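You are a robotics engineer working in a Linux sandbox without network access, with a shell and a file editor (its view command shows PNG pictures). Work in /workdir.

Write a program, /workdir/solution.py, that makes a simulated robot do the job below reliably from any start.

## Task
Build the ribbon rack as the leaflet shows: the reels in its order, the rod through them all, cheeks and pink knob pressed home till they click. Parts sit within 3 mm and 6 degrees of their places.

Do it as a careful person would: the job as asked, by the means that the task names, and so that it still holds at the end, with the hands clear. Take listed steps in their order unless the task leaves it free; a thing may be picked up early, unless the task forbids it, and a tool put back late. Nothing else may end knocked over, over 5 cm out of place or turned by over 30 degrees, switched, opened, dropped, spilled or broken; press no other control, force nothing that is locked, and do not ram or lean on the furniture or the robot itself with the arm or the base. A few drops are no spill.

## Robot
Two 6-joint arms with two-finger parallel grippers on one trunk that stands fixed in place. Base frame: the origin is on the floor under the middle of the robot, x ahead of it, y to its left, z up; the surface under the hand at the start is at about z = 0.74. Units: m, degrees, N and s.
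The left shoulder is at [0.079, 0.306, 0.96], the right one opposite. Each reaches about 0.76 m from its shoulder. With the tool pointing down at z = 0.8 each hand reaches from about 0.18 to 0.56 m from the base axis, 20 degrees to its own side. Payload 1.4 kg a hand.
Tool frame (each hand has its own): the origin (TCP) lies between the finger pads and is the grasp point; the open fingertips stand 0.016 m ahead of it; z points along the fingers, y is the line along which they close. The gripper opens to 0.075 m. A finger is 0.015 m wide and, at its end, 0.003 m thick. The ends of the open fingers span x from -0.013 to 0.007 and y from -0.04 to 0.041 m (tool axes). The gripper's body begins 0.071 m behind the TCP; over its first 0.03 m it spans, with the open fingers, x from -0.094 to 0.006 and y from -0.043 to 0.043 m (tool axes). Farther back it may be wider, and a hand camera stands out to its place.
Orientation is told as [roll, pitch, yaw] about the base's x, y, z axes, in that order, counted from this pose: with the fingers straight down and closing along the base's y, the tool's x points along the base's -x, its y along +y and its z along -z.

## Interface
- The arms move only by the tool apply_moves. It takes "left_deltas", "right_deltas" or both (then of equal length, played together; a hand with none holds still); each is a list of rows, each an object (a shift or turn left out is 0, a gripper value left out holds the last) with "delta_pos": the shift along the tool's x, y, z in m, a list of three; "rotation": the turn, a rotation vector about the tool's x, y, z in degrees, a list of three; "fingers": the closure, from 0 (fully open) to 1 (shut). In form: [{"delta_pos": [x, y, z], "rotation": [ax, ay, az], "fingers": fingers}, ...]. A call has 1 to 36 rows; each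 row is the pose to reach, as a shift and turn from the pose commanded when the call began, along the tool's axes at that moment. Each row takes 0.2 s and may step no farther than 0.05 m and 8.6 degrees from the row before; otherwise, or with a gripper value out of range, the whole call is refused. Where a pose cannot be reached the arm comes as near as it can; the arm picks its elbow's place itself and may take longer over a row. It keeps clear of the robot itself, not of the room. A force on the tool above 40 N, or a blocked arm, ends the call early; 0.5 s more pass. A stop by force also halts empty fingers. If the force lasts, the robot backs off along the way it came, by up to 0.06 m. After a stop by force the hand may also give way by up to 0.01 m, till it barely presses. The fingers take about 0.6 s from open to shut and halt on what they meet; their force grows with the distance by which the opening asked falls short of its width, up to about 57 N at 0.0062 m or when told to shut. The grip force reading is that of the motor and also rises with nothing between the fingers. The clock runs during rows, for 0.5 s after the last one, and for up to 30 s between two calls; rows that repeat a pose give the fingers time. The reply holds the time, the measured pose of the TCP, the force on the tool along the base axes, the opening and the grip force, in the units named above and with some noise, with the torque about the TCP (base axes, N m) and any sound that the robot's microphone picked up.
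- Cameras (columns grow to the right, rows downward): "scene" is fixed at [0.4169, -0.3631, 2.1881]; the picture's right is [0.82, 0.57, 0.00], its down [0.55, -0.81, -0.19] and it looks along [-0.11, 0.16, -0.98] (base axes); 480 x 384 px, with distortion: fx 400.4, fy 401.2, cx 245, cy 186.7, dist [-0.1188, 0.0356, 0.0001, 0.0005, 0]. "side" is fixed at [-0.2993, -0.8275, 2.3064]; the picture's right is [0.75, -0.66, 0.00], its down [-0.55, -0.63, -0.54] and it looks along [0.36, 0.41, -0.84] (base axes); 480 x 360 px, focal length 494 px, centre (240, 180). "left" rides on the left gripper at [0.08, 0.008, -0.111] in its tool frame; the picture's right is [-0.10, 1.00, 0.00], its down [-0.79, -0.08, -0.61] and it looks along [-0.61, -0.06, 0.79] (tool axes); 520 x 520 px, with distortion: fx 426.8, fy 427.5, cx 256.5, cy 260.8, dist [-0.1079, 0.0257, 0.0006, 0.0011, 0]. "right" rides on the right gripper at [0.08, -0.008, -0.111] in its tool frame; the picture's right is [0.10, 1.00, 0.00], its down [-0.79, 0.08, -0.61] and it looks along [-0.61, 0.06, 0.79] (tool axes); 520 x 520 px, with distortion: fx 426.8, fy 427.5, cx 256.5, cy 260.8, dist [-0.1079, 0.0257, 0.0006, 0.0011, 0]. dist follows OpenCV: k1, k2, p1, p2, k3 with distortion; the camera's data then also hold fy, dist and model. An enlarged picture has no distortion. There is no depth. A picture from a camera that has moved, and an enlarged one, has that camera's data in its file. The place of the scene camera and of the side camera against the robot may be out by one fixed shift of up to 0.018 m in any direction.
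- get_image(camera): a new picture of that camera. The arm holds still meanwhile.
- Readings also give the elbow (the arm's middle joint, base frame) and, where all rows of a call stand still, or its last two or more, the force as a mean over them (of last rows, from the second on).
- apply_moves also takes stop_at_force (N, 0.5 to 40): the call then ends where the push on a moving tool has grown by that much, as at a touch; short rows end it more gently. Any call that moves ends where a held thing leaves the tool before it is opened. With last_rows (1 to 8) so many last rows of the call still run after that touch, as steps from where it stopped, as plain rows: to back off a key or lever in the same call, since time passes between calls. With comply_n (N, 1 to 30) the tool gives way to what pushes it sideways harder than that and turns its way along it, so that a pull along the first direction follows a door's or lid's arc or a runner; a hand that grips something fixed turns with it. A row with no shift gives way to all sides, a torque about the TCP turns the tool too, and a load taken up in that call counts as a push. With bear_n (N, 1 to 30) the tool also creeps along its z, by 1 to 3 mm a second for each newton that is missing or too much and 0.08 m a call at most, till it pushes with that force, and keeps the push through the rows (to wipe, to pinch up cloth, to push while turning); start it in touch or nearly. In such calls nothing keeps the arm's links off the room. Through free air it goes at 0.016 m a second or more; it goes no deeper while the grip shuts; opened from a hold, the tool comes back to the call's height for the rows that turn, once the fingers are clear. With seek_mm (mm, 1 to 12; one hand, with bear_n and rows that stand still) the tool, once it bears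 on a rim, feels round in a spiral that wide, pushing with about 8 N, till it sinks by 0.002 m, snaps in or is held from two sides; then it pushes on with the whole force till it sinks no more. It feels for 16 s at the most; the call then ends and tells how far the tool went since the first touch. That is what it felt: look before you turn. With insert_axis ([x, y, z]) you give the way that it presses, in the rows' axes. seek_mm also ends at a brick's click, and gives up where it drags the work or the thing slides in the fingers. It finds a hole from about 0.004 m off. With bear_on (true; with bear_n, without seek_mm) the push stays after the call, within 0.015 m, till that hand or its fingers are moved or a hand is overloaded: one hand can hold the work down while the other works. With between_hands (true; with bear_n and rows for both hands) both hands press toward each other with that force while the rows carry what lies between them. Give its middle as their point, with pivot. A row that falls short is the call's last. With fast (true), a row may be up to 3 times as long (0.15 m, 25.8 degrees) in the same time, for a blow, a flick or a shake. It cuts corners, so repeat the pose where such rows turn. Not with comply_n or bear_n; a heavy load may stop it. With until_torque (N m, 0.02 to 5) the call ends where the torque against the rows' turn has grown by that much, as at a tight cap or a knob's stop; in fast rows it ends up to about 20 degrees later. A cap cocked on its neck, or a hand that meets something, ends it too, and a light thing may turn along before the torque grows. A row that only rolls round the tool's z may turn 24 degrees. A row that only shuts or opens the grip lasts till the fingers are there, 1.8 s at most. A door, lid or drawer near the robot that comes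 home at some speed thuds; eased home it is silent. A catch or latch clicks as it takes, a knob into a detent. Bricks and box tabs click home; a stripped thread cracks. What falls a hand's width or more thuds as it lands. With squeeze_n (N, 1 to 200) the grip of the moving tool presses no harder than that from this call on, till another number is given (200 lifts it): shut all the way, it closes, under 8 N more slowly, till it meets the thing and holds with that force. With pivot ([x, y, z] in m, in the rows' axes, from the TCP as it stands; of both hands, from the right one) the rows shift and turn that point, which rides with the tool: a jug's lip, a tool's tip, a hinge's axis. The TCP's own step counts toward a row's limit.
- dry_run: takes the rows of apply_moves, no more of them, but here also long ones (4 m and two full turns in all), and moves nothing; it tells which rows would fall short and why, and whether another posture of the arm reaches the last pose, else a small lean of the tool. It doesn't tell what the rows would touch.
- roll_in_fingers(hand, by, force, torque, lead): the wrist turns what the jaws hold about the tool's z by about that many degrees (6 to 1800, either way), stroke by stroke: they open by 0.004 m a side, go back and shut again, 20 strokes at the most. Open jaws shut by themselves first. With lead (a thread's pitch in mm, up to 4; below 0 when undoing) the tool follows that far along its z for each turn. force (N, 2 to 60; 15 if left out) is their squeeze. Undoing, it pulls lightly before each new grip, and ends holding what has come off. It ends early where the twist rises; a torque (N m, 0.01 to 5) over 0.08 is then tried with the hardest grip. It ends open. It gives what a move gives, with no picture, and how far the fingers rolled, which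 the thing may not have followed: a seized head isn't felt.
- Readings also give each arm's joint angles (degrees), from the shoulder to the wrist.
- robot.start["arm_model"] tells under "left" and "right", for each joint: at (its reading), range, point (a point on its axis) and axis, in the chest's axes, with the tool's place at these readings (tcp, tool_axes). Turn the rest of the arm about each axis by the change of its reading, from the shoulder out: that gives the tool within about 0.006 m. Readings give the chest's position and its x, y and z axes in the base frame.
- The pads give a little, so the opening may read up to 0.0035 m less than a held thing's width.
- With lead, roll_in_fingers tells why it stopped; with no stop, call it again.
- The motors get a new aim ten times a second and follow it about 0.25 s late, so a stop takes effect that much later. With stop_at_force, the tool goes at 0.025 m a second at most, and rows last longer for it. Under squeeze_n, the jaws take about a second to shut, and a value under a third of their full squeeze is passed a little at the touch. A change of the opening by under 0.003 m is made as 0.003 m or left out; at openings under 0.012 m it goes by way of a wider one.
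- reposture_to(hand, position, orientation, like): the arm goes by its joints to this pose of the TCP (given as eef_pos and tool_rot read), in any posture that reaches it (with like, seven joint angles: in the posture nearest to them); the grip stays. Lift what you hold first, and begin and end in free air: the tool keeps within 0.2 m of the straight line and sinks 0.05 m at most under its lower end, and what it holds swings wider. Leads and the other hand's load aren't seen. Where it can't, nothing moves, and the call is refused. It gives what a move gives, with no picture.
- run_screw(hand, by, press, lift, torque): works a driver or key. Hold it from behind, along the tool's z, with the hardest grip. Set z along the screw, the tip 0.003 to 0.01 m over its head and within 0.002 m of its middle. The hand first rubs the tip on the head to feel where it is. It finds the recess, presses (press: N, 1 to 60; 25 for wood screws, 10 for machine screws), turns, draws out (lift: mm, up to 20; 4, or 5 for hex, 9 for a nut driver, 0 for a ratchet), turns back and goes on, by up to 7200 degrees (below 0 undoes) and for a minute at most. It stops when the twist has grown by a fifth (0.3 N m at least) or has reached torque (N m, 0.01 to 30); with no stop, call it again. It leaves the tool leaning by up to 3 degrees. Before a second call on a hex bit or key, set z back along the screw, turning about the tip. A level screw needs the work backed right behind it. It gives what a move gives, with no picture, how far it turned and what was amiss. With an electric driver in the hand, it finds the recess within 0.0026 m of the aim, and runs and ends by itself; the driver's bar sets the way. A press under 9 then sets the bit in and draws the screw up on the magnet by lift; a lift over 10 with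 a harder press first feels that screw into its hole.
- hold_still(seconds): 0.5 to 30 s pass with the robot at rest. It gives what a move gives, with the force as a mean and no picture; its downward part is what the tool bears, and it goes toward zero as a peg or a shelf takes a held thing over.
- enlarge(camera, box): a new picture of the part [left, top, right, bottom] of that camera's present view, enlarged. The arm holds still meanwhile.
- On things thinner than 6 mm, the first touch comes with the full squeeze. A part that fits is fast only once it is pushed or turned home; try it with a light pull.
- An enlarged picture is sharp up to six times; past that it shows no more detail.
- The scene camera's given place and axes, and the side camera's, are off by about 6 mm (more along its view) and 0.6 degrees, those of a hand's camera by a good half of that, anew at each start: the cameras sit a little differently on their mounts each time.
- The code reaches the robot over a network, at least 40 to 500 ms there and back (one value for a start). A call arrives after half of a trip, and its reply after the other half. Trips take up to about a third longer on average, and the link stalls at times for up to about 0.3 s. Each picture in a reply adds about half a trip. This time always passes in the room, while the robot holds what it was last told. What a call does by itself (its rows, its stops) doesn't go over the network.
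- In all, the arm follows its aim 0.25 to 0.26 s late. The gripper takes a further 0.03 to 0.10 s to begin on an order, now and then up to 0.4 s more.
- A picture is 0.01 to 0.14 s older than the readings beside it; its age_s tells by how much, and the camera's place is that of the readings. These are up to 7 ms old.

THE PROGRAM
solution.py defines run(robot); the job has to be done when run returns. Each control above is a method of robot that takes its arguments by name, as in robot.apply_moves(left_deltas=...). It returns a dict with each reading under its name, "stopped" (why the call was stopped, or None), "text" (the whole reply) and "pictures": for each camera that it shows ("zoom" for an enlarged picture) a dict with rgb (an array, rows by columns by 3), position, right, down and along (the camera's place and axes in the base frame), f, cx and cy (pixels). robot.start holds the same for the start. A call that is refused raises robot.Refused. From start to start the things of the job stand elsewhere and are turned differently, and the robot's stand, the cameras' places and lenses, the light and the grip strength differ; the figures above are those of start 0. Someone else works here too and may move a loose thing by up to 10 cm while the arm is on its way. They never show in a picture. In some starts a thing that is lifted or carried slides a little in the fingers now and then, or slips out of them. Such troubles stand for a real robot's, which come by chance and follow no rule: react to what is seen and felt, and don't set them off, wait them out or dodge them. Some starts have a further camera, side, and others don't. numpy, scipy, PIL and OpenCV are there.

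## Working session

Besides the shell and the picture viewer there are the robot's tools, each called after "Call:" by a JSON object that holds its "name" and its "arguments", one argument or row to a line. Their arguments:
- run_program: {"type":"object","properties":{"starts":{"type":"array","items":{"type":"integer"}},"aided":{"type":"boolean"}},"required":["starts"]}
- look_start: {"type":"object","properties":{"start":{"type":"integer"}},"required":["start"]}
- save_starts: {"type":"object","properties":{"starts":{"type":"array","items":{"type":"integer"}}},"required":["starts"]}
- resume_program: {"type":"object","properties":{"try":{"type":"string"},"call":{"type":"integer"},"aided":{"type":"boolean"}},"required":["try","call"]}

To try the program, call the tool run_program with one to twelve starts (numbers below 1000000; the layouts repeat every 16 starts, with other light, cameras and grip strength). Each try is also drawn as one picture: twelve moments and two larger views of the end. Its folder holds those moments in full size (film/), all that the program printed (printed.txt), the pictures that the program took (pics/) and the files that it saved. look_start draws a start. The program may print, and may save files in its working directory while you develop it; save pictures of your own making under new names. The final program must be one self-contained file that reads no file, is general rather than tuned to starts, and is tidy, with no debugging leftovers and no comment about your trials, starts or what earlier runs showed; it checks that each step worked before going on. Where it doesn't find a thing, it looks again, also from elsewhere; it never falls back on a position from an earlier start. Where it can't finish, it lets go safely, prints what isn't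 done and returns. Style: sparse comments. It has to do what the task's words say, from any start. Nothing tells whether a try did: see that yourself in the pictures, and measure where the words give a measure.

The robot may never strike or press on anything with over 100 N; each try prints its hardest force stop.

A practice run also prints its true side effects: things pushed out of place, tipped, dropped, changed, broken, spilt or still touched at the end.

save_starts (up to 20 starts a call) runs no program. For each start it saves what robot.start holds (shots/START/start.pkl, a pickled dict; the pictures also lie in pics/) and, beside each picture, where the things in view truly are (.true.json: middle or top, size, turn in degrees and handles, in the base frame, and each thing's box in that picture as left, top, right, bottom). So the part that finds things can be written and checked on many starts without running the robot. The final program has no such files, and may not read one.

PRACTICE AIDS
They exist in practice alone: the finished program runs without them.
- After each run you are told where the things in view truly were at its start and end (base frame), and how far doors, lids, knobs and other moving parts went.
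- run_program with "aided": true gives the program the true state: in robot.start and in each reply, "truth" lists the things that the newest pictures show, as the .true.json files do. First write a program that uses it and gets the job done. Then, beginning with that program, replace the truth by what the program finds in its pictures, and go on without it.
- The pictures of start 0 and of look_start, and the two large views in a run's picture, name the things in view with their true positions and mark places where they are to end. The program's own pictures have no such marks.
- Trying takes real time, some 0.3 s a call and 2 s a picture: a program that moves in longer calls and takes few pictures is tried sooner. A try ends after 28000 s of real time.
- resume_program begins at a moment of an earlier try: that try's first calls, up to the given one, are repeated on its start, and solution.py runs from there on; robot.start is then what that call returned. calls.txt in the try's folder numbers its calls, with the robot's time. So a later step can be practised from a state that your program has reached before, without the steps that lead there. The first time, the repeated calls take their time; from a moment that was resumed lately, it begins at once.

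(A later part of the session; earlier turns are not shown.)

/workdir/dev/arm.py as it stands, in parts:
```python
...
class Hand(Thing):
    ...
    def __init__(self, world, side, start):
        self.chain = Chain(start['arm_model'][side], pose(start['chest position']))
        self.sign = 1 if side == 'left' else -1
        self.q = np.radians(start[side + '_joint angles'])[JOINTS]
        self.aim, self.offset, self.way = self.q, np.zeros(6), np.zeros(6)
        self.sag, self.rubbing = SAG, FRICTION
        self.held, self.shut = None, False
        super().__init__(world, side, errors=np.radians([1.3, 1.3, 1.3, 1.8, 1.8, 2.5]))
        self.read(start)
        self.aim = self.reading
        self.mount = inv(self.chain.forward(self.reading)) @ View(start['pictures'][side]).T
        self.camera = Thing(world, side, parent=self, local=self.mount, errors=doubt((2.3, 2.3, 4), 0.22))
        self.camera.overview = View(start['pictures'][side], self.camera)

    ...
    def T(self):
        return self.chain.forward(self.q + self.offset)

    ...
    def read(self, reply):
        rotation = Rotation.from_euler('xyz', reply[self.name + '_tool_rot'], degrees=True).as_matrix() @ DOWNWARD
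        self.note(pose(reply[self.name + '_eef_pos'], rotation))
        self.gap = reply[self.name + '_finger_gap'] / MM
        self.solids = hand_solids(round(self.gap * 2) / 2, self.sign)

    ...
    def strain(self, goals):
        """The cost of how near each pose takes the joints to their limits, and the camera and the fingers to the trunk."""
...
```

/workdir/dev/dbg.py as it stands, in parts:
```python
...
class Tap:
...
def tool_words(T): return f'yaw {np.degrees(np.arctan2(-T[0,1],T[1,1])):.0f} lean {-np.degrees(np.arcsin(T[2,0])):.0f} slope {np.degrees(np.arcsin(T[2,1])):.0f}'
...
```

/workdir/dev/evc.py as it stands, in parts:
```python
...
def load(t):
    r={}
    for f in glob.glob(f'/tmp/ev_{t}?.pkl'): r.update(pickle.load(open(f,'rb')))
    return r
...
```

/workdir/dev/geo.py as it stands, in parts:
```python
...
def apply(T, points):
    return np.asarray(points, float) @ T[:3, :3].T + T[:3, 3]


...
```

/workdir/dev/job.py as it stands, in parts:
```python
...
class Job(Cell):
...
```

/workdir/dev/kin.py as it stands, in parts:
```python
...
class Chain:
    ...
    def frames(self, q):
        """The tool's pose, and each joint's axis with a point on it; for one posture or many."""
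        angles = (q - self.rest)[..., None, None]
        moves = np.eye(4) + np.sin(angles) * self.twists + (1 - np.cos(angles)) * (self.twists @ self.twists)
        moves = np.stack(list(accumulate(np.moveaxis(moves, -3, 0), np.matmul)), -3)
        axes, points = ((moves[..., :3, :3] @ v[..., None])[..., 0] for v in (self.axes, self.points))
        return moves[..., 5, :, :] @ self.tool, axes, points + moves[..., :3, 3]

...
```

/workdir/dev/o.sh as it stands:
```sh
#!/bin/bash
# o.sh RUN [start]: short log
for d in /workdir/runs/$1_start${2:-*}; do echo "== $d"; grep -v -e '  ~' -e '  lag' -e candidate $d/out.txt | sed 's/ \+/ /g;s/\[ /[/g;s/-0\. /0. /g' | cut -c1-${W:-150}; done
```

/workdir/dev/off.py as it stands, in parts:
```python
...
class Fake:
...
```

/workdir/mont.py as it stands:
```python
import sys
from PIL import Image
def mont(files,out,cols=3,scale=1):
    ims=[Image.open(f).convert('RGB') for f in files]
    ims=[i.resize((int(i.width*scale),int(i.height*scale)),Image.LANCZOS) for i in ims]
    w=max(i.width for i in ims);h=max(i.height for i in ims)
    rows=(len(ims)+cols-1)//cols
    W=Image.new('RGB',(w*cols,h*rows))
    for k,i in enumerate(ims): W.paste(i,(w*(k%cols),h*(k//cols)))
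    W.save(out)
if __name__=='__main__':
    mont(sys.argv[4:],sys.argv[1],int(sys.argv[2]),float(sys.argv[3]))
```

```bash
cd /workdir/runs; python3 ../mont.py /tmp/m.png 2 0.8 032_start55/clue_197.jpg 032_start55/clue_199.jpg 032_start55/clue_200.jpg 032_start57/clue_150.jpg 032_start57/clue_152.jpg 032_start57/clue_164.jpg; cd ../dev; cat shapes.py see.py
```

```text
# ---------------------------------------------------------------- the kit, in mm
# Axes of the base and the boards: x away from the robot, y to the left, z up from the table.
# Every part has its origin on the rod's axis, which is its y.

COLOURS = {'table': (185, 168, 135), 'felt': (92, 100, 110), 'pine': (200, 160, 105), 'walnut': (115, 75, 52),
           'ruler': (215, 195, 100), 'pink': (200, 85, 115), 'card': (200, 195, 180), 'hand': (48, 48, 48),
           'red': (175, 40, 42), 'yellow': (205, 160, 35), 'green': (55, 130, 65), 'blue': (50, 100, 175),
           'purple': (115, 60, 150), 'unknown': (170, 160, 140), 'masked': (128, 128, 128)}
MATERIALS = list(COLOURS)
TONES = np.log(np.array(list(COLOURS.values())) + 8.0)

TABLE_Z = 0.74
ORDER = ['red', 'yellow', 'green', 'blue', 'purple']
AXIS_Z, SLOT_Y, PITCH = 51, 89, 33.9
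CRADLES = {'red': (60, -75), 'purple': (60, 0), 'green': (60, 75), 'yellow': (-60, -40), 'blue': (-60, 40)}


def shifted(points, x=0, y=0, z=0):
    return np.array(points, float) + [x, y, z]


def bore(y0, y1, radius, material):
    return Solid(lathe([(min(y0, y1) - 0.001, radius), (max(y0, y1) + 0.001, radius)], 20), material)


def base_solids():
    slots = [Solid(box(both(13.3), (s * 83.7, s * 94.3), (7, 20.001)), 'walnut') for s in (-1, 1)]
    wedges = [slab([(s * 7.7, 20), (s * 21, 30.8), (s * 25.2, 30.8), (s * 25.2, 20)], both(83.4)) for s in (-1, 1)]
    dividers = [shifted(box(both(20), both(1.5), (20, 39)), y=k * PITCH) for k in (-1.5, -0.5, 0.5, 1.5)]
    return [Solid(box(both(55), both(115), (3, 20)), 'walnut', slots),
            Solid(box((-51, -37), both(101.5), (20, 20.2)), 'ruler')] + [Solid(p, 'walnut') for p in wedges + dividers]


def board_solids():
    return [Solid(box(both(135), both(135), (0, 8)), 'pine'), Solid(box(both(130), both(130), (8, 8.3)), 'felt')]


def frame_board_solids():
    slots = [Solid(shifted(box(both(13.8), both(5.8), (9, 22.301)), 60, y), 'walnut') for y in (-50, 50)]
    return board_solids() + [Solid(box((30, 90), both(85), (8, 22.3)), 'walnut', slots),
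                             Solid(box((-25, 1), (-75, -45), (8, 16)), 'walnut', tracked=False)] + \
        [Solid(shifted(box(both(10), both(5), (8, 32)), -90, y), 'walnut') for y in (-75, 60)]


def reel_board_solids():
    solids = board_solids()
    for x, y in CRADLES.values():
        for s in (-1, 1):
            solids += [Solid(shifted(box(both(23), (s * 15.5, s * 18.7), (8, 26)), x, y), 'walnut'),
                       Solid(shifted(box((s * 17, s * 25), both(15.5), (8, 18)), x, y), 'walnut', tracked=False)]
    return solids


def cheek_solids():
    arc = [(24 * np.cos(a), 21 * np.sin(a)) for a in np.linspace(0, np.pi, 11)]
    return [Solid(slab(arc + [(-24, -31), (24, -31)], both(4.9)), 'pine', [bore(-4.9, 4.9, 6, 'pine')]),
            Solid(box(both(13), both(4.9), (-43, -31)), 'pine')]


def reel_solids(colour):
    def disc(y0, y1, radius, material, hole):
        return Solid(lathe([(y0, radius), (y1, radius)]), material, [bore(y0, y1, hole, material)])
    return [disc(-13.4, 13.4, 25.5, colour, 8)] + \
        [solid for s in (-1, 1) for solid in (disc(s * 13.4, s * 15, 26, 'card', 8), disc(s * 15, s * 15.1, 21, colour, 12.5))]


def rod_solids():
    return [Solid(lathe([(-216.5, 2.7), (-207.5, 5), (-11, 5)], 20), 'pine'),
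            Solid(lathe([(-11, 10.5), (-9.5, 12), (7.5, 12), (10.5, 9)], 24), 'pine')]


def knob_solids():
    holes = [bore(-5, 10.8, 5, 'pink'), Solid(lathe([(10.8, 5), (12.001, 6.2)], 20), 'pink')]
    return [Solid(lathe([(-12, 9.2), (-9.2, 12), (10, 12), (12, 10)], 24), 'pink', holes)]


@lru_cache(maxsize=None)
def hand_solids(gap, mirror):
    """The gripper in its tool frame; only the fingers' outlines are exact."""
    rings = [box((-6.2, 5.8), (0, 2.8), (16,)), box((-26.2, 5.9), (0, 7.5), (-10.8,)),
             box((-72, 6.4), (5, 23.5), (-50.6,)), box((-86.7, 6.6), (4.6, 24.7), (-61.5,))]
    fingers = [Solid(shifted(a + b, y=gap / 2) * [1, s, 1], 'hand') for s in (-1, 1) for a, b in zip(rings, rings[1:])]
    return fingers + [Solid(shifted(box((-20, 4.6), (-35.1, 24.7), (-69, -61.9)), y=gap / 2) * [1, mirror, 1], 'hand'),
                      Solid(box((-94, -2.2), both(48), (-90, -69)), 'hand', tracked=False),
                      Solid(box((-80, -8), both(36), (-200, -90)), 'masked', tracked=False)]




# ---------------------------------------------------------------- seeing

class View:
    """A picture with its lens; T is the camera's place as the robot reports it."""

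    def __init__(self, picture, camera=None):
        self.camera = camera
        self.rgb = np.asarray(picture['rgb'])
        self.height, self.width = self.rgb.shape[:2]
        self.f = np.array([picture['f'], picture.get('fy', picture['f'])], float)
        self.c = np.array([picture['cx'], picture['cy']], float) - 0.5
        self.dist = np.array(picture.get('dist', np.zeros(5)), float)
        self.T = pose(picture['position'], square_up(np.array([picture[k] for k in ('right', 'down', 'along')]).T))
        self.smooth = cv2.GaussianBlur(self.rgb.astype(np.float32), (0, 0), 0.8)

    def project(self, points):
        """Pixels of points given in the camera's frame."""
        x, y = np.moveaxis(points[..., :2] / np.maximum(points[..., 2:], 1e-3), -1, 0)
        k1, k2, p1, p2, _ = self.dist
        r2 = np.minimum(x * x + y * y, 1.5)
        gain = 1 + k1 * r2 + k2 * r2 * r2
        return np.stack([x * gain + 2 * p1 * x * y + p2 * (r2 + 2 * x * x),
                         y * gain + 2 * p2 * x * y + p1 * (r2 + 2 * y * y)], -1) * self.f + self.c

    def rays(self, pixels):
        pixels = np.asarray(pixels, float)
        points = np.concatenate([(pixels - self.c) / self.f, np.ones(pixels.shape[:-1] + (1,))], -1)
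        for _ in range(6):
            points[..., :2] += (pixels - self.project(points)) / self.f
        return points / np.linalg.norm(points, axis=-1, keepdims=True)

    def inside(self, pixels, margin=0):
        return ((pixels >= margin) & (pixels <= np.array([self.width, self.height]) - 1 - margin)).all(-1)

    def colours(self, pixels):
        grid = pixels.reshape(len(pixels), -1, 2).astype(np.float32)
        found = cv2.remap(self.smooth, grid[..., 0], grid[..., 1], cv2.INTER_LINEAR, borderMode=cv2.BORDER_REPLICATE)
        return found.reshape(pixels.shape[:-1] + (3,))


def cast(bodies, rays):
    """Depth, normal and material met by rays; bodies are (solids, pose in the camera's frame)."""
    depth, normals = np.full(len(rays), np.inf), np.zeros((len(rays), 3))
    material = np.full(len(rays), MATERIALS.index('unknown'))
    for solids, T in bodies:
        eye, local = inv(T)[:3, 3], rays @ T[:3, :3]
        for solid in solids:
            to = solid.centre - eye
            near = np.flatnonzero(to @ to - (local @ to) ** 2 < solid.radius ** 2)
            if len(near):
                t, normal = solid.cast(eye, local[near])
                first = t < depth[near]
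                hit = near[first]
                depth[hit], normals[hit] = t[first], normal[first] @ T[:3, :3].T
                material[hit] = MATERIALS.index(solid.material)
    return depth, normals, material


def dimmed(tones, share):
    """Logarithmic colours in which brightness, which shadows change, counts for less by this share."""
    return tones - share * (tones @ np.full((3, 1), 1 / 3, np.float32))


def likeness(before, after, change, vague, share):
    """How much the steps between two colours are like the expected ones, from 0 to 1; one row for each edge point."""
    step = dimmed(np.log((after + 8) / (before + 8)), share[:, None, None].astype(np.float32))
    size = np.sqrt(np.einsum('nkc,nkc->nk', step, step))
    match = np.einsum('nkc,nc->nk', step, change.astype(np.float32)) / np.maximum(size, 1e-6)
    size = size * np.where(vague[:, None], 0.7, np.clip((match - 0.1) / 0.6, 0, 1))
    return size ** 2 / (size ** 2 + 0.14 ** 2)


def offset_slopes(view, points, normals):
    n = normals * view.f
    return np.c_[n, -(n * points[:, :2]).sum(1) / points[:, 2]] / points[:, 2:]


class Edges:
    """Points on the edges of one body that should show in a view, with the change of colour across each."""

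    def __init__(self, view, solids, T, others, up, spacing=5):
        self.view = view
        eye = inv(T)[:3, 3]
        ends = np.concatenate([s.outline(eye) for s in solids if s.tracked])
        seen = apply(T, ends)
        ahead = (seen[..., 2] > 0.01).any(1)
        ends, seen = ends[ahead], seen[ahead]
        length = np.linalg.norm(np.cross(seen[:, 0], seen[:, 1]), axis=1) / (seen.mean(1) ** 2).sum(1) * view.f[0]
        total = np.cumsum(np.minimum(length, 4000))
        marks = np.arange(spacing / 2, total[-1] if len(total) else 0, spacing)
        index = np.searchsorted(total, marks)
        part = (total[index] - marks) / np.minimum(length, 4000)[index]
        tangent = ends[index, 1] - ends[index, 0]
        points = ends[index, 0] + tangent * part[:, None]
        seen = apply(T, points)
        keep = view.inside(view.project(seen), -40) & (seen[:, 2] > 0.02)
        self.points, self.tangent, seen = points[keep], tangent[keep], seen[keep]
        pixels, normal = self.place(T)
        reach = np.linalg.norm(seen, axis=1)
        sides = view.rays(pixels + np.array([-0.3, 0.3, -2.5, 2.5])[:, None, None] * normal)
        depth, normals, material = (a.reshape(4, len(pixels), *a.shape[1:])
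                                    for a in cast([(solids, T)] + others, sides.reshape(-1, 3)))
        shade = np.log(0.62 + 0.38 * normals @ up)
        slack = 0.2 * MM + 1.5 * reach / view.f[0]
        behind = (np.minimum(depth, 9) - reach)[:2] * np.maximum(np.abs((normals * sides).sum(2))[:2], 0.06)
        keep = (np.abs(behind) < slack).any(0) & (behind > -2 * slack).all(0)
        flatness = (normals[0] * normals[1]).sum(1) * (material[0] == material[1])
        keep &= flatness < 0.85
        plain = TONES[material]
        keep &= (np.linalg.norm(plain[:2] - plain[2:], axis=2) <= 0.4 * np.linalg.norm(plain[0] - plain[1], axis=1)).all(0)
        keep &= (material != MATERIALS.index('masked')).all(0)
        unknown = (material[:2] == MATERIALS.index('unknown')).any(0)
        hue = np.linalg.norm(dimmed(plain[1] - plain[0], 1), axis=1)
        # Between things of like brightness, shading hides the edge and only the hue shows it.
        by_hue = hue > np.maximum(np.abs((plain[1] - plain[0]).mean(1)) / 0.6, 0.17)
        share = np.where(by_hue, 0.92, np.minimum(3 * hue, 0.7)) * ~unknown
        change = dimmed(plain[1] - plain[0] + ((shade[1] - shade[0]) * (1 - share))[:, None], share[:, None])
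        size = np.linalg.norm(change, axis=1)
        vague = unknown | (flatness > 0.5) | (size < 0.25 - 0.2 * share)
        self.points, self.tangent = self.points[keep], self.tangent[keep]
        self.change = (change / np.maximum(size, 1e-6)[:, None])[keep]
        self.vague, self.share = vague[keep], share[keep]
        self.by_hue = (by_hue & ~vague)[keep]
        self.weight = np.where(material[0] != material[1], 1.0, 0.6)[keep]

    def place(self, T):
        pixels = self.view.project(apply(T, self.points))
        along = self.view.project(apply(T, self.points + 0.01 * self.tangent)) - pixels
        along /= np.maximum(np.linalg.norm(along, axis=1, keepdims=True), 1e-9)
        return pixels, along[:, ::-1] * [-1, 1]

    def match(self, T, reach):
        """For each point: its pixel, its normal, the offset to the nearest fitting edge and that edge's worth."""
        pixels, normal = self.place(T)
        steps = np.arange(-reach - 2, reach + 3)
        line = pixels[:, None] + steps[None, :, None] * normal[:, None]
        side = 1.2 * normal[:, None, ::-1] * [-1, 1]
        colours = sum(self.view.colours(line + k * side) for k in (-1, 0, 1)) / 3
        slope = colours[:, 2:] - colours[:, :-2]
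        hue = np.einsum('nkc,nc->nk', dimmed(slope / (colours.mean(1, keepdims=True) + 8), self.share[:, None, None]), self.change)
        slope = np.where(self.by_hue[:, None], np.maximum(hue, 0), np.linalg.norm(slope, axis=2))
        worth = likeness(colours[:, :-4], colours[:, 4:], self.change, self.vague, self.share)
        left, middle, right = slope[:, :-2], slope[:, 1:-1], slope[:, 2:]
        worth = worth * ((middle >= left) & (middle >= right) & self.view.inside(line[:, 2:-2], 2))
        best = (worth * middle ** 0.5 * np.exp(-(steps[2:-2] / (1.1 * reach)) ** 2)).argmax(1)
        a, b, c, worth = (v[np.arange(len(best)), best] for v in (left, middle, right, worth))
        offset = best - reach + np.clip(0.5 * (c - a) / np.maximum(2 * b - a - c, 1e-6), -0.5, 0.5)
        return pixels, normal, offset, worth

    def slopes(self, T, normal):
        """Change of each point's offset with a small shift and turn of the body."""
        across = offset_slopes(self.view, apply(T, self.points), normal) @ T[:3, :3]
        return np.c_[across, np.cross(self.points, across)]
```

View /tmp/m.png

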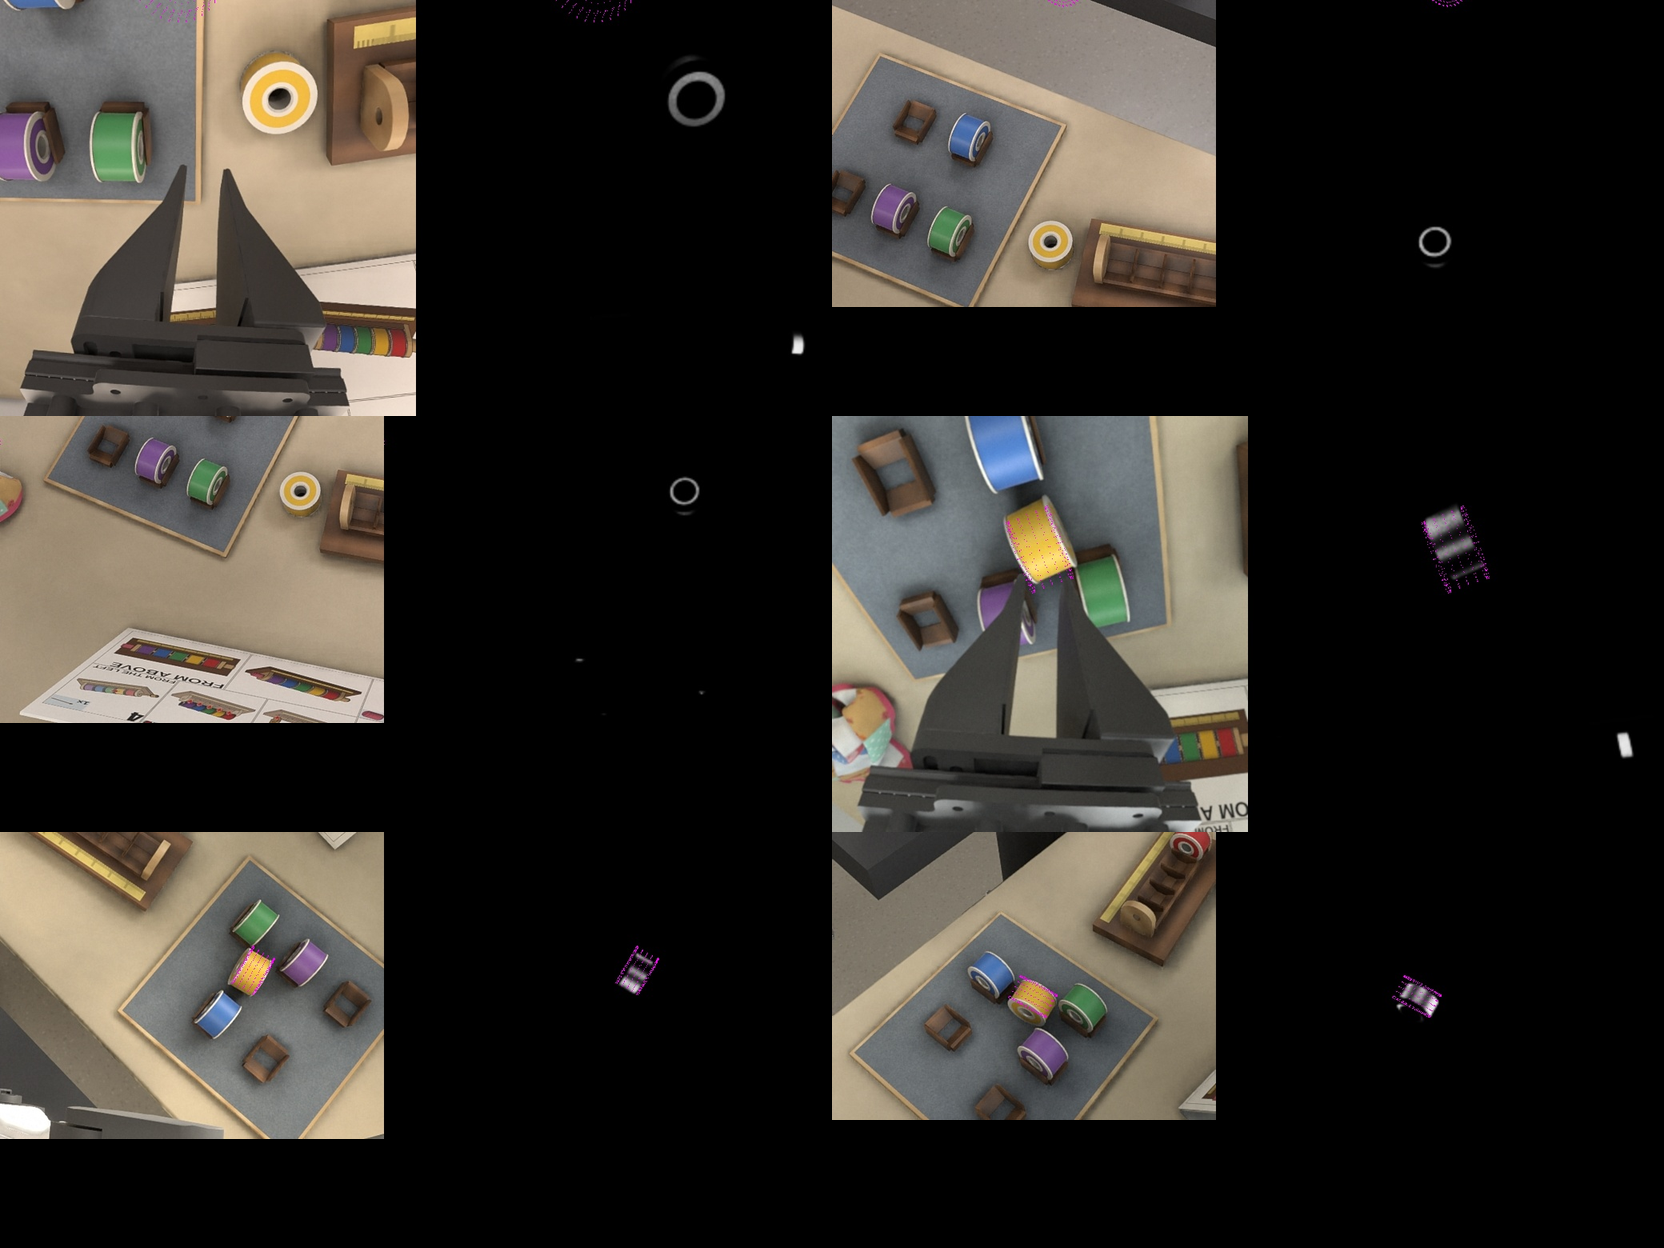

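```bash
cd /workdir/dev; W=140 ./o.sh 032 58 | awk '/^\[173\]/{f=1} f' | grep -v -e hover -e corner -e press -e " led" | head -40; W=140 ./o.sh 032 50 | awk '/DROP/{f=1} f' | grep -v -e hover -e corner -e press -e " led" -e reach -e grasped | head -40;  W=140 ./o.sh 032 56 | awk '/DROP/{f=1} f' | grep -e DROP -e SETB -e found -e close -e route -e lay | head -50
```

```text
[173] lay right cheek 7.2 [369.4 -185.9 776.7] [-4. -9.2 0. ] yaw -24 lean 55 slope 0
[181] laid right cheek [4.4 0.6 -0.1 -0.1 0. 0.3]
[181] route right cheek 2.5 2.5 right yaw -23 lean 15 slope 0 9.8 True
[186] reach [0.1 0.3 0.4 0.1 0.2 0. ]
[187] grasped right cheek 9.2 [-0.6 0.4 -0.5 0.1 0. -0.1]
[206] fed [-23.2 -9.6 8.6 -1.9 7. 0.3]
[215] fed [13.5 3.9 6.9 0.2 -1.3 0.3]
[227] SETBACK the right cheek is not where it was
[238] close 99 [385.1 -172.9 754.3] [-0.4 -5.1 8.6]
[238] found table [386.4 -172. 752.9] [-0.6 -6.1 7.9]
[238] station 27 12.1 27.1 -> 12.1 27.1 27.1 [403. -49.3] -6 [403. -49.3] -6
[238] SETBACK no hand can take the right cheek
[247] station 27 12.1 27.3 -> 12.1 27.3 27.3 [403. -49.3] -6 [403. -49.3] -6
[247] SETBACK no hand can take the right cheek
[255] station 27 12.1 27.5 -> 12.1 27.5 27.5 [403. -49.2] -6 [403. -49.2] -6
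[255] SETBACK no hand can take the right cheek
[263] station 27 12.1 27.7 -> 12.1 27.7 27.7 [403. -49.3] -6 [403. -49.3] -6
[263] SETBACK no hand can take the right cheek
[271] station 27 12.1 27.7 -> 12.1 27.7 27.7 [403. -49.3] -6 [403. -49.3] -6
[271] SETBACK no hand can take the right cheek
[279] station 27 12.1 27.8 -> 12.1 27.8 27.8 [403. -49.2] -6 [403. -49.2] -6
[279] SETBACK no hand can take the right cheek
[287] station 27 12.1 27.8 -> 12.1 27.8 27.8 [403. -49.2] -6 [403. -49.2] -6
[287] SETBACK no hand can take the right cheek
[295] station 27 12.1 27.8 -> 12.1 27.8 27.8 [403. -49.2] -6 [403. -49.2] -6
[295] SETBACK no hand can take the right cheek
[303] station 27 12.1 27.8 -> 12.1 27.8 27.8 [403. -49.2] -6 [403. -49.2] -6
[303] SETBACK no hand can take the right cheek
[311] station 27 12.1 27.8 -> 12.1 27.8 27.8 [403. -49.2] -6 [403. -49.2] -6
[311] SETBACK no hand can take the right cheek
[319] station 27 12.1 27.8 -> 12.1 27.8 27.8 [403. -49.3] -6 [403. -49.3] -6
[319] SETBACK no hand can take the right cheek
[327] station 27 12.1 28.3 -> 12.1 28.3 28.3 [403. -49.3] -6 [403. -49.3] -6
[327] SETBACK no hand can take the right cheek
[335] station 27 12.1 28.3 -> 12.1 28.3 28.3 [403. -49.3] -6 [403. -49.3] -6
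[335] SETBACK no hand can take the right cheek
[343] station 27 12.1 28.3 -> 12.1 28.3 28.3 [403. -49.3] -6 [403. -49.3] -6
[343] SETBACK no hand can take the right cheek
[351] station 27 12.1 28.3 -> 12.1 28.3 28.3 [403. -49.3] -6 [403. -49.3] -6
[351] SETBACK no hand can take the right cheek
[63] DROP left cheek [521.4 278.7 870.7]
[65] SETBACK the left cheek has left the fingers
[79] close 99 [533. 227.4 750.8] [0. 0. -10.]
[79] found table [530.6 227.6 747.8] [0.2 0.1 -10. ]
[79] station 83 12.0 58.1 -> 12.0 58.1 46.2 [445.3 90.1] 5 [445.3 90.1] 5
[79] route left cheek inf 45.5 left yaw 94 lean 0 slope -1 48.0 False
[86] lay left cheek 37.2 [465.9 418.8 750.4] [0. 0. -10.] yaw -14 lean -0 slope -0
[94] laid left cheek [2. 0. 1. 0. -0.3 0. ]
[94] route left cheek inf 42.8 left yaw -14 lean -0 slope -0 48.0 False
[101] lay left cheek 36.6 [465.9 418.8 750.7] [0. 0. -10.] yaw -14 lean 0 slope 0
[109] laid left cheek [0.5 0. 0.4 0. -0.2 0. ]
[109] route left cheek inf 42.8 left yaw -14 lean -0 slope 0 48.0 False
[116] lay left cheek 36.6 [465.9 418.8 750.9] [0. 0. -10.] yaw -14 lean 0 slope 0
[124] laid left cheek [0.9 0. -0.6 0. 0.3 0. ]
[124] route left cheek inf 42.8 left yaw -15 lean 0 slope -0 48.0 False
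[131] lay left cheek 36.6 [465.9 418.8 751. ] [0. 0. -10.] yaw -14 lean 0 slope 0
[139] laid left cheek [1. 0. -0.6 0. -0.1 0. ]
[139] route left cheek inf 42.8 left yaw -14 lean -0 slope -0 48.0 False
[146] SETBACK no grip on the left cheek suits its place
[156] lay left cheek 37.6 [470.6 405.5 751. ] [0. 0. -10.] yaw -46 lean 0 slope 0
[164] laid left cheek [-0.6 0. -1.6 0. 0.2 0. ]
[164] route left cheek inf 42.8 left yaw -46 lean -0 slope -0 48.0 False
[171] lay left cheek 36.6 [470.6 405.5 750.9] [0. 0. -10.] yaw -46 lean -0 slope 0
[179] laid left cheek [2.1 0. 3.2 0. -0.2 0. ]
[179] route left cheek inf 42.8 left yaw -45 lean -0 slope 0 48.0 False
[186] lay left cheek 36.6 [470.6 405.5 751. ] [0. 0. -10.] yaw -45 lean -0 slope 0
[194] laid left cheek [0.5 0. 0.1 0. -0.1 0. ]
[194] route left cheek inf 42.8 left yaw -45 lean -0 slope -0 48.0 False
[201] lay left cheek 36.6 [470.6 405.5 751.1] [0. 0. -10.] yaw -46 lean 0 slope 0
[209] laid left cheek [2.4 0. -0.5 0. 0.1 0. ]
[209] route left cheek inf 42.8 left yaw -46 lean -0 slope -0 48.0 False
[216] lay left cheek 36.6 [470.6 405.5 751.1] [0. 0. -10.] yaw -46 lean 0 slope 0
[224] laid left cheek [3.3 0. -3.4 0. 0.2 0. ]
[224] route left cheek inf 42.8 left yaw -46 lean -0 slope 0 48.0 False
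[231] SETBACK no grip on the left cheek suits its place
[241] lay left cheek 37.5 [470.6 432.8 751.1] [0. 0. -10.] yaw -43 lean 0 slope 0
[249] laid left cheek [-0.6 0. -1.8 0. 0.2 0. ]
[249] route left cheek inf 31.9 left yaw -43 lean 40 slope -0 48.0 False
[256] lay left cheek 16.4 [559.1 20.4 780.7] [-0.6 -10. 0. ] yaw 87 lean -50 slope 0
[265] laid left cheek [-2.1 0.3 0. 0. 0. 0.1]
[146] DROP blue reel [416.7 -237.7 848.7]
[148] SETBACK the blue reel has left the fingers
[162] close 48 [419.2 -228.6 774.6] [-0.4 -9.9 -1.2]
[162] found table [419.4 -230.9 773.7] [-1.1 -9.9 -0.3]
[162] route blue reel 0.2 0.2 right yaw -96 lean 8 slope -4 51 True
[180] route purple reel 0.0 0.0 right yaw 83 lean 15 slope -0 51 True
[204] route rod 1.2 1.2 left yaw -84 lean 25 slope 0 24 True
[251] route knob inf 13.2 left yaw 6 lean 15 slope -0 24 False
[259] lay knob 8.7 [496.6 62.9 750.8] [3.2 9.5 0. ] yaw -19 lean 25 slope -0
[260] DROP knob [489.5 59.5 834.2]
[262] SETBACK the knob has left the fingers
[276] close 62 [500.2 86.1 751.4] [3.2 9.5 0.7]
[280] close 66 [499.3 85.7 751.2] [4.1 9.1 0.5]
[284] close 68 [499.1 85.5 750.7] [4.4 9. 0. ]
[289] close 37 [500.1 85.9 751.1] [4.3 9. 0.3]
[301] close 47 [497.6 86.9 754.3] [6.1 -3.6 -7. ]
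[301] found table [498.6 85.8 755.1] [5.6 -3.4 -7.5]
[301] route knob 6.5 6.5 right yaw -58 lean -13 slope 22 24 True
[306] SETBACK the knob is not where it was
[317] close 61 [499.9 85.9 751.2] [4.9 8.7 0.4]
[321] close 66 [499.7 86.2 751. ] [2.6 9.7 0.1]
[325] close 66 [499.1 86.4 751.2] [3.4 9.4 0.4]
[330] close 38 [500.2 86.5 751.4] [4.2 9. 0.6]
[342] close 50 [497.9 86.9 754.4] [6.5 -3.5 -6.8]
[342] found table [498.5 86.1 755.2] [6. -3.3 -7.3]
[342] route knob 6.8 6.8 right yaw -58 lean -7 slope 24 24 True
[349] SETBACK the fingers missed the knob
[363] close 64 [514. 99. 751.3] [3.6 9.3 0.5]
[363] found table [505.3 99.6 760.7] [8.4 -2.2 -5. ]
[363] route knob 6.3 6.3 right yaw -33 lean 4 slope 29 24 True
[376] SETBACK the fingers missed the knob
[390] close 68 [515.4 102.3 751.2] [4.3 9. 0.4]
[394] close 70 [515.5 103. 751.2] [3.6 9.3 0.4]
[398] close 70 [515.2 102.6 751.8] [4.8 8.7 1.1]
[404] close 45 [515.5 100.6 751.1] [-5.1 -8.6 -0.4]
[415] close 42 [513.7 104.3 753.6] [4.8 8.5 1.9]
[419] close 49 [514.6 104.7 754.4] [4.7 8.7 1.5]
[423] close 42 [514.3 103.9 754.3] [-5.6 6.4 -5.3]
[427] close 29 [516.2 101.5 751.1] [1.7 9.9 0.3]
[427] found table [518.6 99.6 750. ] [2.6 9.6 -0.4]
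[427] route knob 5.8 5.8 right yaw 75 lean 43 slope 0 24 True
[497] SETBACK the knob is not where it was
[511] close 91 [396.9 -231.5 761.1] [1.1 9.5 -2.8]
[511] found table [397.2 -231.5 759.6] [0.5 9.4 -3.4]
[511] route knob 1.9 1.9 right yaw 87 lean 15 slope 0 24 True
[513] SETBACK the knob lies the other way round
[522] route knob inf 15.2 right yaw -92 lean 19 slope -2 24 False
[532] lay knob 9.1 [423.3 -242.5 759. ] [8.4 -5.4 0. ] yaw -33 lean -0 slope -10
[540] route knob 4.2 4.2 right yaw -35 lean 30 slope 0 24 True
```

```bash
cd /workdir/dev; cat > t31.py <<'E'
import glob,re
from off import *
rows=[]
for f in sorted(glob.glob('/workdir/runs/0[123]*/out.txt')):
    t=open(f).read()
    if "meet the robot's body" not in t: continue
    try: L=pickle.load(open(f.replace('out.txt','log.pkl'),'rb'))
    except Exception as e: continue
    fk=Fake.__new__(Fake);fk.start=L[0][2]
    if 'arm_model' not in fk.start: continue
    j=Job(Tap(fk))
    for n,(name,k,r) in enumerate(L):
        if "meet the robot's body" in r.get('text',''):
            side='left' if 'left hand out' in r['text'] else 'right';h=getattr(j,side);h.read(r);T=h.T
            _,ax,pts=h.chain.frames(h.q)
            print(f.split('/')[-2],n,side,'tcp',T[:3,3]*1000,tool_words(T),'cam',(T@h.mount)[:3,3]*1000,'motor',apply(T,np.array([-.094,0,-.1]))*1000,'wrist',apply(T,h.chain.wrist)*1000,'j4',pts[3]*1000,'el',pts[2]*1000,'strain',h.strain(T[None]).round(1),file=sys.stdout)
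    del L
E
OMP_NUM_THREADS=1 NOOV=1 timeout 500 python3 t31.py 2>&1 | sed 's/ \+/ /g;s/\[ /[/g;s/\.[0-9]\?//g' | cut -c1-220
```

```text
019_start13 204 left tcp [178 204 940] yaw -34 lean 12 slope -2 cam [100 270 1031] motor [239 168 1058 ] wrist [188 205 1112] j4 [175 214 1184] el [-27 364 1190] strain [inf]
019_start13 216 left tcp [182 234 948] yaw -24 lean 12 slope -2 cam [94 286 1040] motor [249 209 1065 ] wrist [193 236 1119] j4 [179 242 1192] el [-47 351 1184] strain [inf]
019_start13 232 left tcp [179 211 943] yaw -31 lean 12 slope -2 cam [97 274 1034] motor [241 178 1060] wrist [188 212 1114] j4 [175 221 1187] el [-33 363 1188] strain [inf]
019_start13 244 left tcp [181 229 947 ] yaw -25 lean 12 slope -2 cam [94 283 1038] motor [247 202 1064] wrist [191 231 1118] j4 [177 238 1191 ] el [-46 355 1184] strain [inf]
019_start4 81 right tcp [207 -271 896] yaw 12 lean -3 slope -1 cam [135 -291 1012 ] motor [303 -248 991] wrist [257 -256 1060] j4 [261 -255 1134] el [29 -306 1219 ] strain [inf]
019_start4 93 right tcp [209 -265 899] yaw 12 lean -1 slope 0 cam [134 -289 1012] motor [302 -245 997] wrist [255 -255 1064] j4 [256 -255 1138] el [22 -308 1217] strain [inf]
019_start4 105 right tcp [210 -266 896] yaw 13 lean -1 slope -0 cam [136 -289 1009] motor [304 -244 994 ] wrist [257 -254 1061] j4 [258 -254 1135] el [26 -307 1218] strain [inf]
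023_start5 38 left tcp [332 -124 816] yaw -0 lean 39 slope -1 cam [200 -114 853] motor [343 -121 953] wrist [263 -120 973] j4 [251 -97 1043] el [151 111 1143] strain [4]
025_start4 252 left tcp [284 91 765] yaw -13 lean 12 slope 2 cam [187 117 858] motor [353 69 881] wrist [292 81 936] j4 [284 89 1009] el [160 205 1196] strain [inf]
029_start29 202 left tcp [220 312 809] yaw 104 lean -0 slope 2 cam [237 235 921] motor [201 405 909] wrist [215 357 975] j4 [218 358 1049] el [45 294 1221] strain [inf]
032_start49 70 right tcp [322 183 815] yaw 17 lean 40 slope 4 cam [197 136 848 ] motor [331 177 952] wrist [254 153 970] j4 [239 118 1034] el [147 -95 1129] strain [5]
032_start49 93 right tcp [308 180 845] yaw 16 lean 39 slope 4 cam [183 134 880] motor [319 174 982] wrist [242 150 1001] j4 [229 116 1066] el [138 -105 1143] strain [inf]
032_start49 104 right tcp [310 180 844] yaw 16 lean 39 slope 4 cam [185 134 878] motor [321 173 981] wrist [244 150 1000] j4 [230 116 1065] el [139 -105 1143] strain [inf]
032_start49 127 right tcp [310 183 841] yaw 16 lean 39 slope 4 cam [185 136 875] motor [321 176 978] wrist [244 152 997] j4 [230 118 1061] el [140 -103 1141 ] strain [inf]
032_start49 145 right tcp [355 -33 801] yaw 149 lean -58 slope -11 cam [298 -20 925] motor [244 40 770] wrist [208 43 845] j4 [209 46 919] el [150 -90 1122] strain [0]
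032_start51 131 left tcp [17 11 918] yaw -40 lean 0 slope 3 cam [-43 65 1029] motor [85 -53 1018] wrist [44 -23 1084] j4 [44 -25 1158] el [56 219 1216] strain [inf]
032_start51 194 left tcp [44 16 912] yaw -32 lean 10 slope 8 cam [-42 63 1008] motor [99 -38 1025] wrist [43 -13 1081] j4 [43 -16 1155] el [56 227 1218] strain [inf]
032_start51 256 left tcp [45 26 915] yaw -32 lean 9 slope 9 cam [-41 72 1012] motor [101 -28 1028] wrist [45 -4 1084] j4 [44 -8 1158] el [56 235 1220] strain [inf]
032_start51 325 left tcp [45 23 915] yaw -32 lean 9 slope 9 cam [-41 70 1011] motor [100 -31 1028] wrist [44 -6 1084] j4 [44 -10 1158] el [56 233 1219] strain [inf]
032_start51 393 left tcp [16 11 917] yaw -40 lean 0 slope 3 cam [-43 65 1028] motor [85 -52 1017] wrist [44 -22 1083] j4 [44 -25 1157] el [55 219 1216] strain [inf]
032_start51 461 left tcp [43 10 916] yaw -33 lean 10 slope 7 cam [-41 61 1012] motor [97 -43 1030] wrist [42 -15 1086] j4 [42 -17 1160] el [55 227 1218] strain [inf]
032_start51 527 left tcp [18 11 917] yaw -40 lean 0 slope 3 cam [-43 65 1028] motor [85 -53 1017] wrist [44 -23 1083] j4 [44 -27 1157] el [56 218 1216] strain [inf]
032_start51 592 left tcp [45 20 914] yaw -32 lean 10 slope 8 cam [-41 68 1010 ] motor [100 -33 1027] wrist [44 -8 1083] j4 [44 -11 1157] el [56 232 1219] strain [inf]
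032_start51 660 left tcp [45 22 916] yaw -32 lean 10 slope 9 cam [-41 68 1012] motor [100 -32 1029] wrist [44 -7 1085] j4 [44 -10 1159] el [56 233 1219] strain [inf]
032_start51 728 left tcp [45 18 914] yaw -32 lean 10 slope 9 cam [-42 65 1009] motor [100 -36 1028] wrist [43 -11 1083] j4 [43 -14 1157] el [56 229 1219 ] strain [inf]
032_start51 794 left tcp [46 22 914] yaw -32 lean 10 slope 9 cam [-41 69 1010] motor [100 -32 1027] wrist [44 -7 1084 ] j4 [44 -11 1158 ] el [56 232 1219] strain [inf]
032_start51 860 left tcp [17 12 918] yaw -39 lean 1 slope 3 cam [-45 66 1028] motor [86 -50 1019] wrist [44 -20 1084] j4 [44 -23 1158] el [56 221 1217] strain [inf]
032_start51 925 left tcp [19 12 915 ] yaw -40 lean 0 slope 4 cam [-43 65 1026] motor [85 -53 1015] wrist [43 -24 1081] j4 [43 -27 1155 ] el [55 216 1216] strain [inf]
032_start51 994 left tcp [45 21 914] yaw -32 lean 10 slope 8 cam [-41 69 1010] motor [100 -32 1027] wrist [44 -7 1083] j4 [44 -10 1157] el [56 233 1219] strain [inf]
032_start51 1059 left tcp [44 20 913] yaw -32 lean 10 slope 8 cam [-41 67 1009] motor [100 -34 1026] wrist [44 -8 1083 ] j4 [44 -11 1157 ] el [56 232 1219] strain [inf]
032_start51 1124 left tcp [44 19 914] yaw -32 lean 10 slope 8 cam [-42 66 1011] motor [100 -35 1028] wrist [44 -10 1084] j4 [44 -13 1158] el [56 231 1219] strain [inf]
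032_start51 1189 left tcp [17 11 919 ] yaw -40 lean 1 slope 3 cam [-44 66 1029] motor [85 -51 1020 ] wrist [44 -21 1085] j4 [44 -23 1159] el [56 221 1217] strain [inf]
032_start51 1253 left tcp [17 12 917] yaw -40 lean 1 slope 3 cam [-44 65 1028] motor [85 -51 1018] wrist [44 -21 1083] j4 [44 -24 1157] el [55 220 1217 ] strain [inf]
032_start51 1317 left tcp [17 12 919] yaw -40 lean 0 slope 3 cam [-44 66 1030] motor [85 -52 1019] wrist [44 -22 1085] j4 [43 -25 1159] el [55 219 1216] strain [inf]
```

```bash
cd /workdir/runs/032_start56; awk '/^\[27[6-9]\]|^\[28[0-9]\]|^\[301\]/' out.txt | grep -v lag | cut -c1-200; python3 ../../mont.py /tmp/m.png 3 0.7 ov_276.jpg ov_280.jpg ov_289.jpg ov_301.jpg ov_306.jpg ov_427.jpg
```

```text
[276]       ~left: base=1.00 left cheek=0.57 red reel=0.86 yellow reel=0.93 green reel=0.94 rod=0.89 moved [-0.1 -0.7  2.8 -0.7  0.  -0.2] 0.8s
[276]   close 62 [500.2  86.1 751.4] [3.2 9.5 0.7]
[276]       ~left: knob=0.01 moved [-0.1  0.1  0.3 -0.   0.  -0. ] 0.1s
[276]       ~left: knob=0.44 moved [ 0.  0.  0. -0. -0.  0.] 0.0s
[278] seek knob [600. 120.] 73 [498.4  85.6 752.3] [9.8 0.5 1.9]
[280]       ~left: base=1.00 left cheek=0.61 red reel=0.89 yellow reel=0.97 rod=0.99 moved [-0.1 -0.8 -0.8  0.   0.1 -0. ] 0.6s
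[280]   close 66 [499.3  85.7 751.2] [4.1 9.1 0.5]
[280]       ~left: knob=0.00 moved [-0.2  0.2  0.3  0.   0.  -0. ] 0.0s
[280]       ~left: knob=0.46 moved [ 1.2 -0.1 -2.7  0.8  0.4 -2.9] 0.0s
[282] seek knob [360. 120.] 76 [499.1  86.5 751.1] [2.2 9.7 0.3]
[284]       ~left: base=1.00 left cheek=0.54 red reel=0.90 yellow reel=0.96 rod=1.00 moved [-0.2 -0.1 -0.1  0.   0.1 -0. ] 0.6s
[284]   close 68 [499.1  85.5 750.7] [ 4.4  9.  -0. ]
[284]       ~left: knob=0.00 moved [-0.3  0.2  0.3  0.   0.1 -0. ] 0.0s
[284]       ~left: knob=0.44 moved [ 0.  0.  0.  0. -0. -0.] 0.0s
[286] seek knob [ 600. -120.] 0 [ 605.1 -472.5  750.7] [-9.8 -2.  -0. ]
[287] seek knob [ 360. -120.] 21 [497.5  87.8 753.5] [5.7 7.2 4.1]
[289]       ~left: base=1.00 left cheek=0.61 red reel=0.88 yellow reel=1.00 green reel=1.00 rod=0.99 moved [ 0.4  1.1  0.4 -0.1  0.   0.1] 0.7s
[289]   close 37 [500.1  85.9 751.1] [4.3 9.  0.3]
[289]       ~left: knob=0.01 moved [-0.2  0.2  0.1 -0.  -0.1  0. ] 0.1s
[289]       ~left: knob=0.46 moved [ 2.  -0.3 -1.3  1.4  0.2  0.4] 0.1s
[301]       ~left: base=0.97 left cheek=0.59 red reel=0.87 yellow reel=0.97 green reel=1.00 rod=0.99 moved [-0.6 -0.9 -0.4  0.1 -0.1 -0.2] 0.7s
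[301]   close 47 [497.6  86.9 754.3] [ 6.1 -3.6 -7. ]
[301]       ~left: knob=0.00 moved [-0.3  0.2  0.2  0.   0.  -0. ] 0.0s
[301]       ~left: knob=0.60 moved [-1.7  0.7  0.7 -0.   0.  -4.5] 0.0s
[301]   found table [498.6  85.8 755.1] [ 5.6 -3.4 -7.5]
[301] station 33 7.5 0.0 -> 7.5 0.0 0.0 [389.2 -29.1] -1 [389.2 -29.1] -1
[301] route knob 6.5 6.5 right yaw -58 lean -13 slope 22 24 True
```

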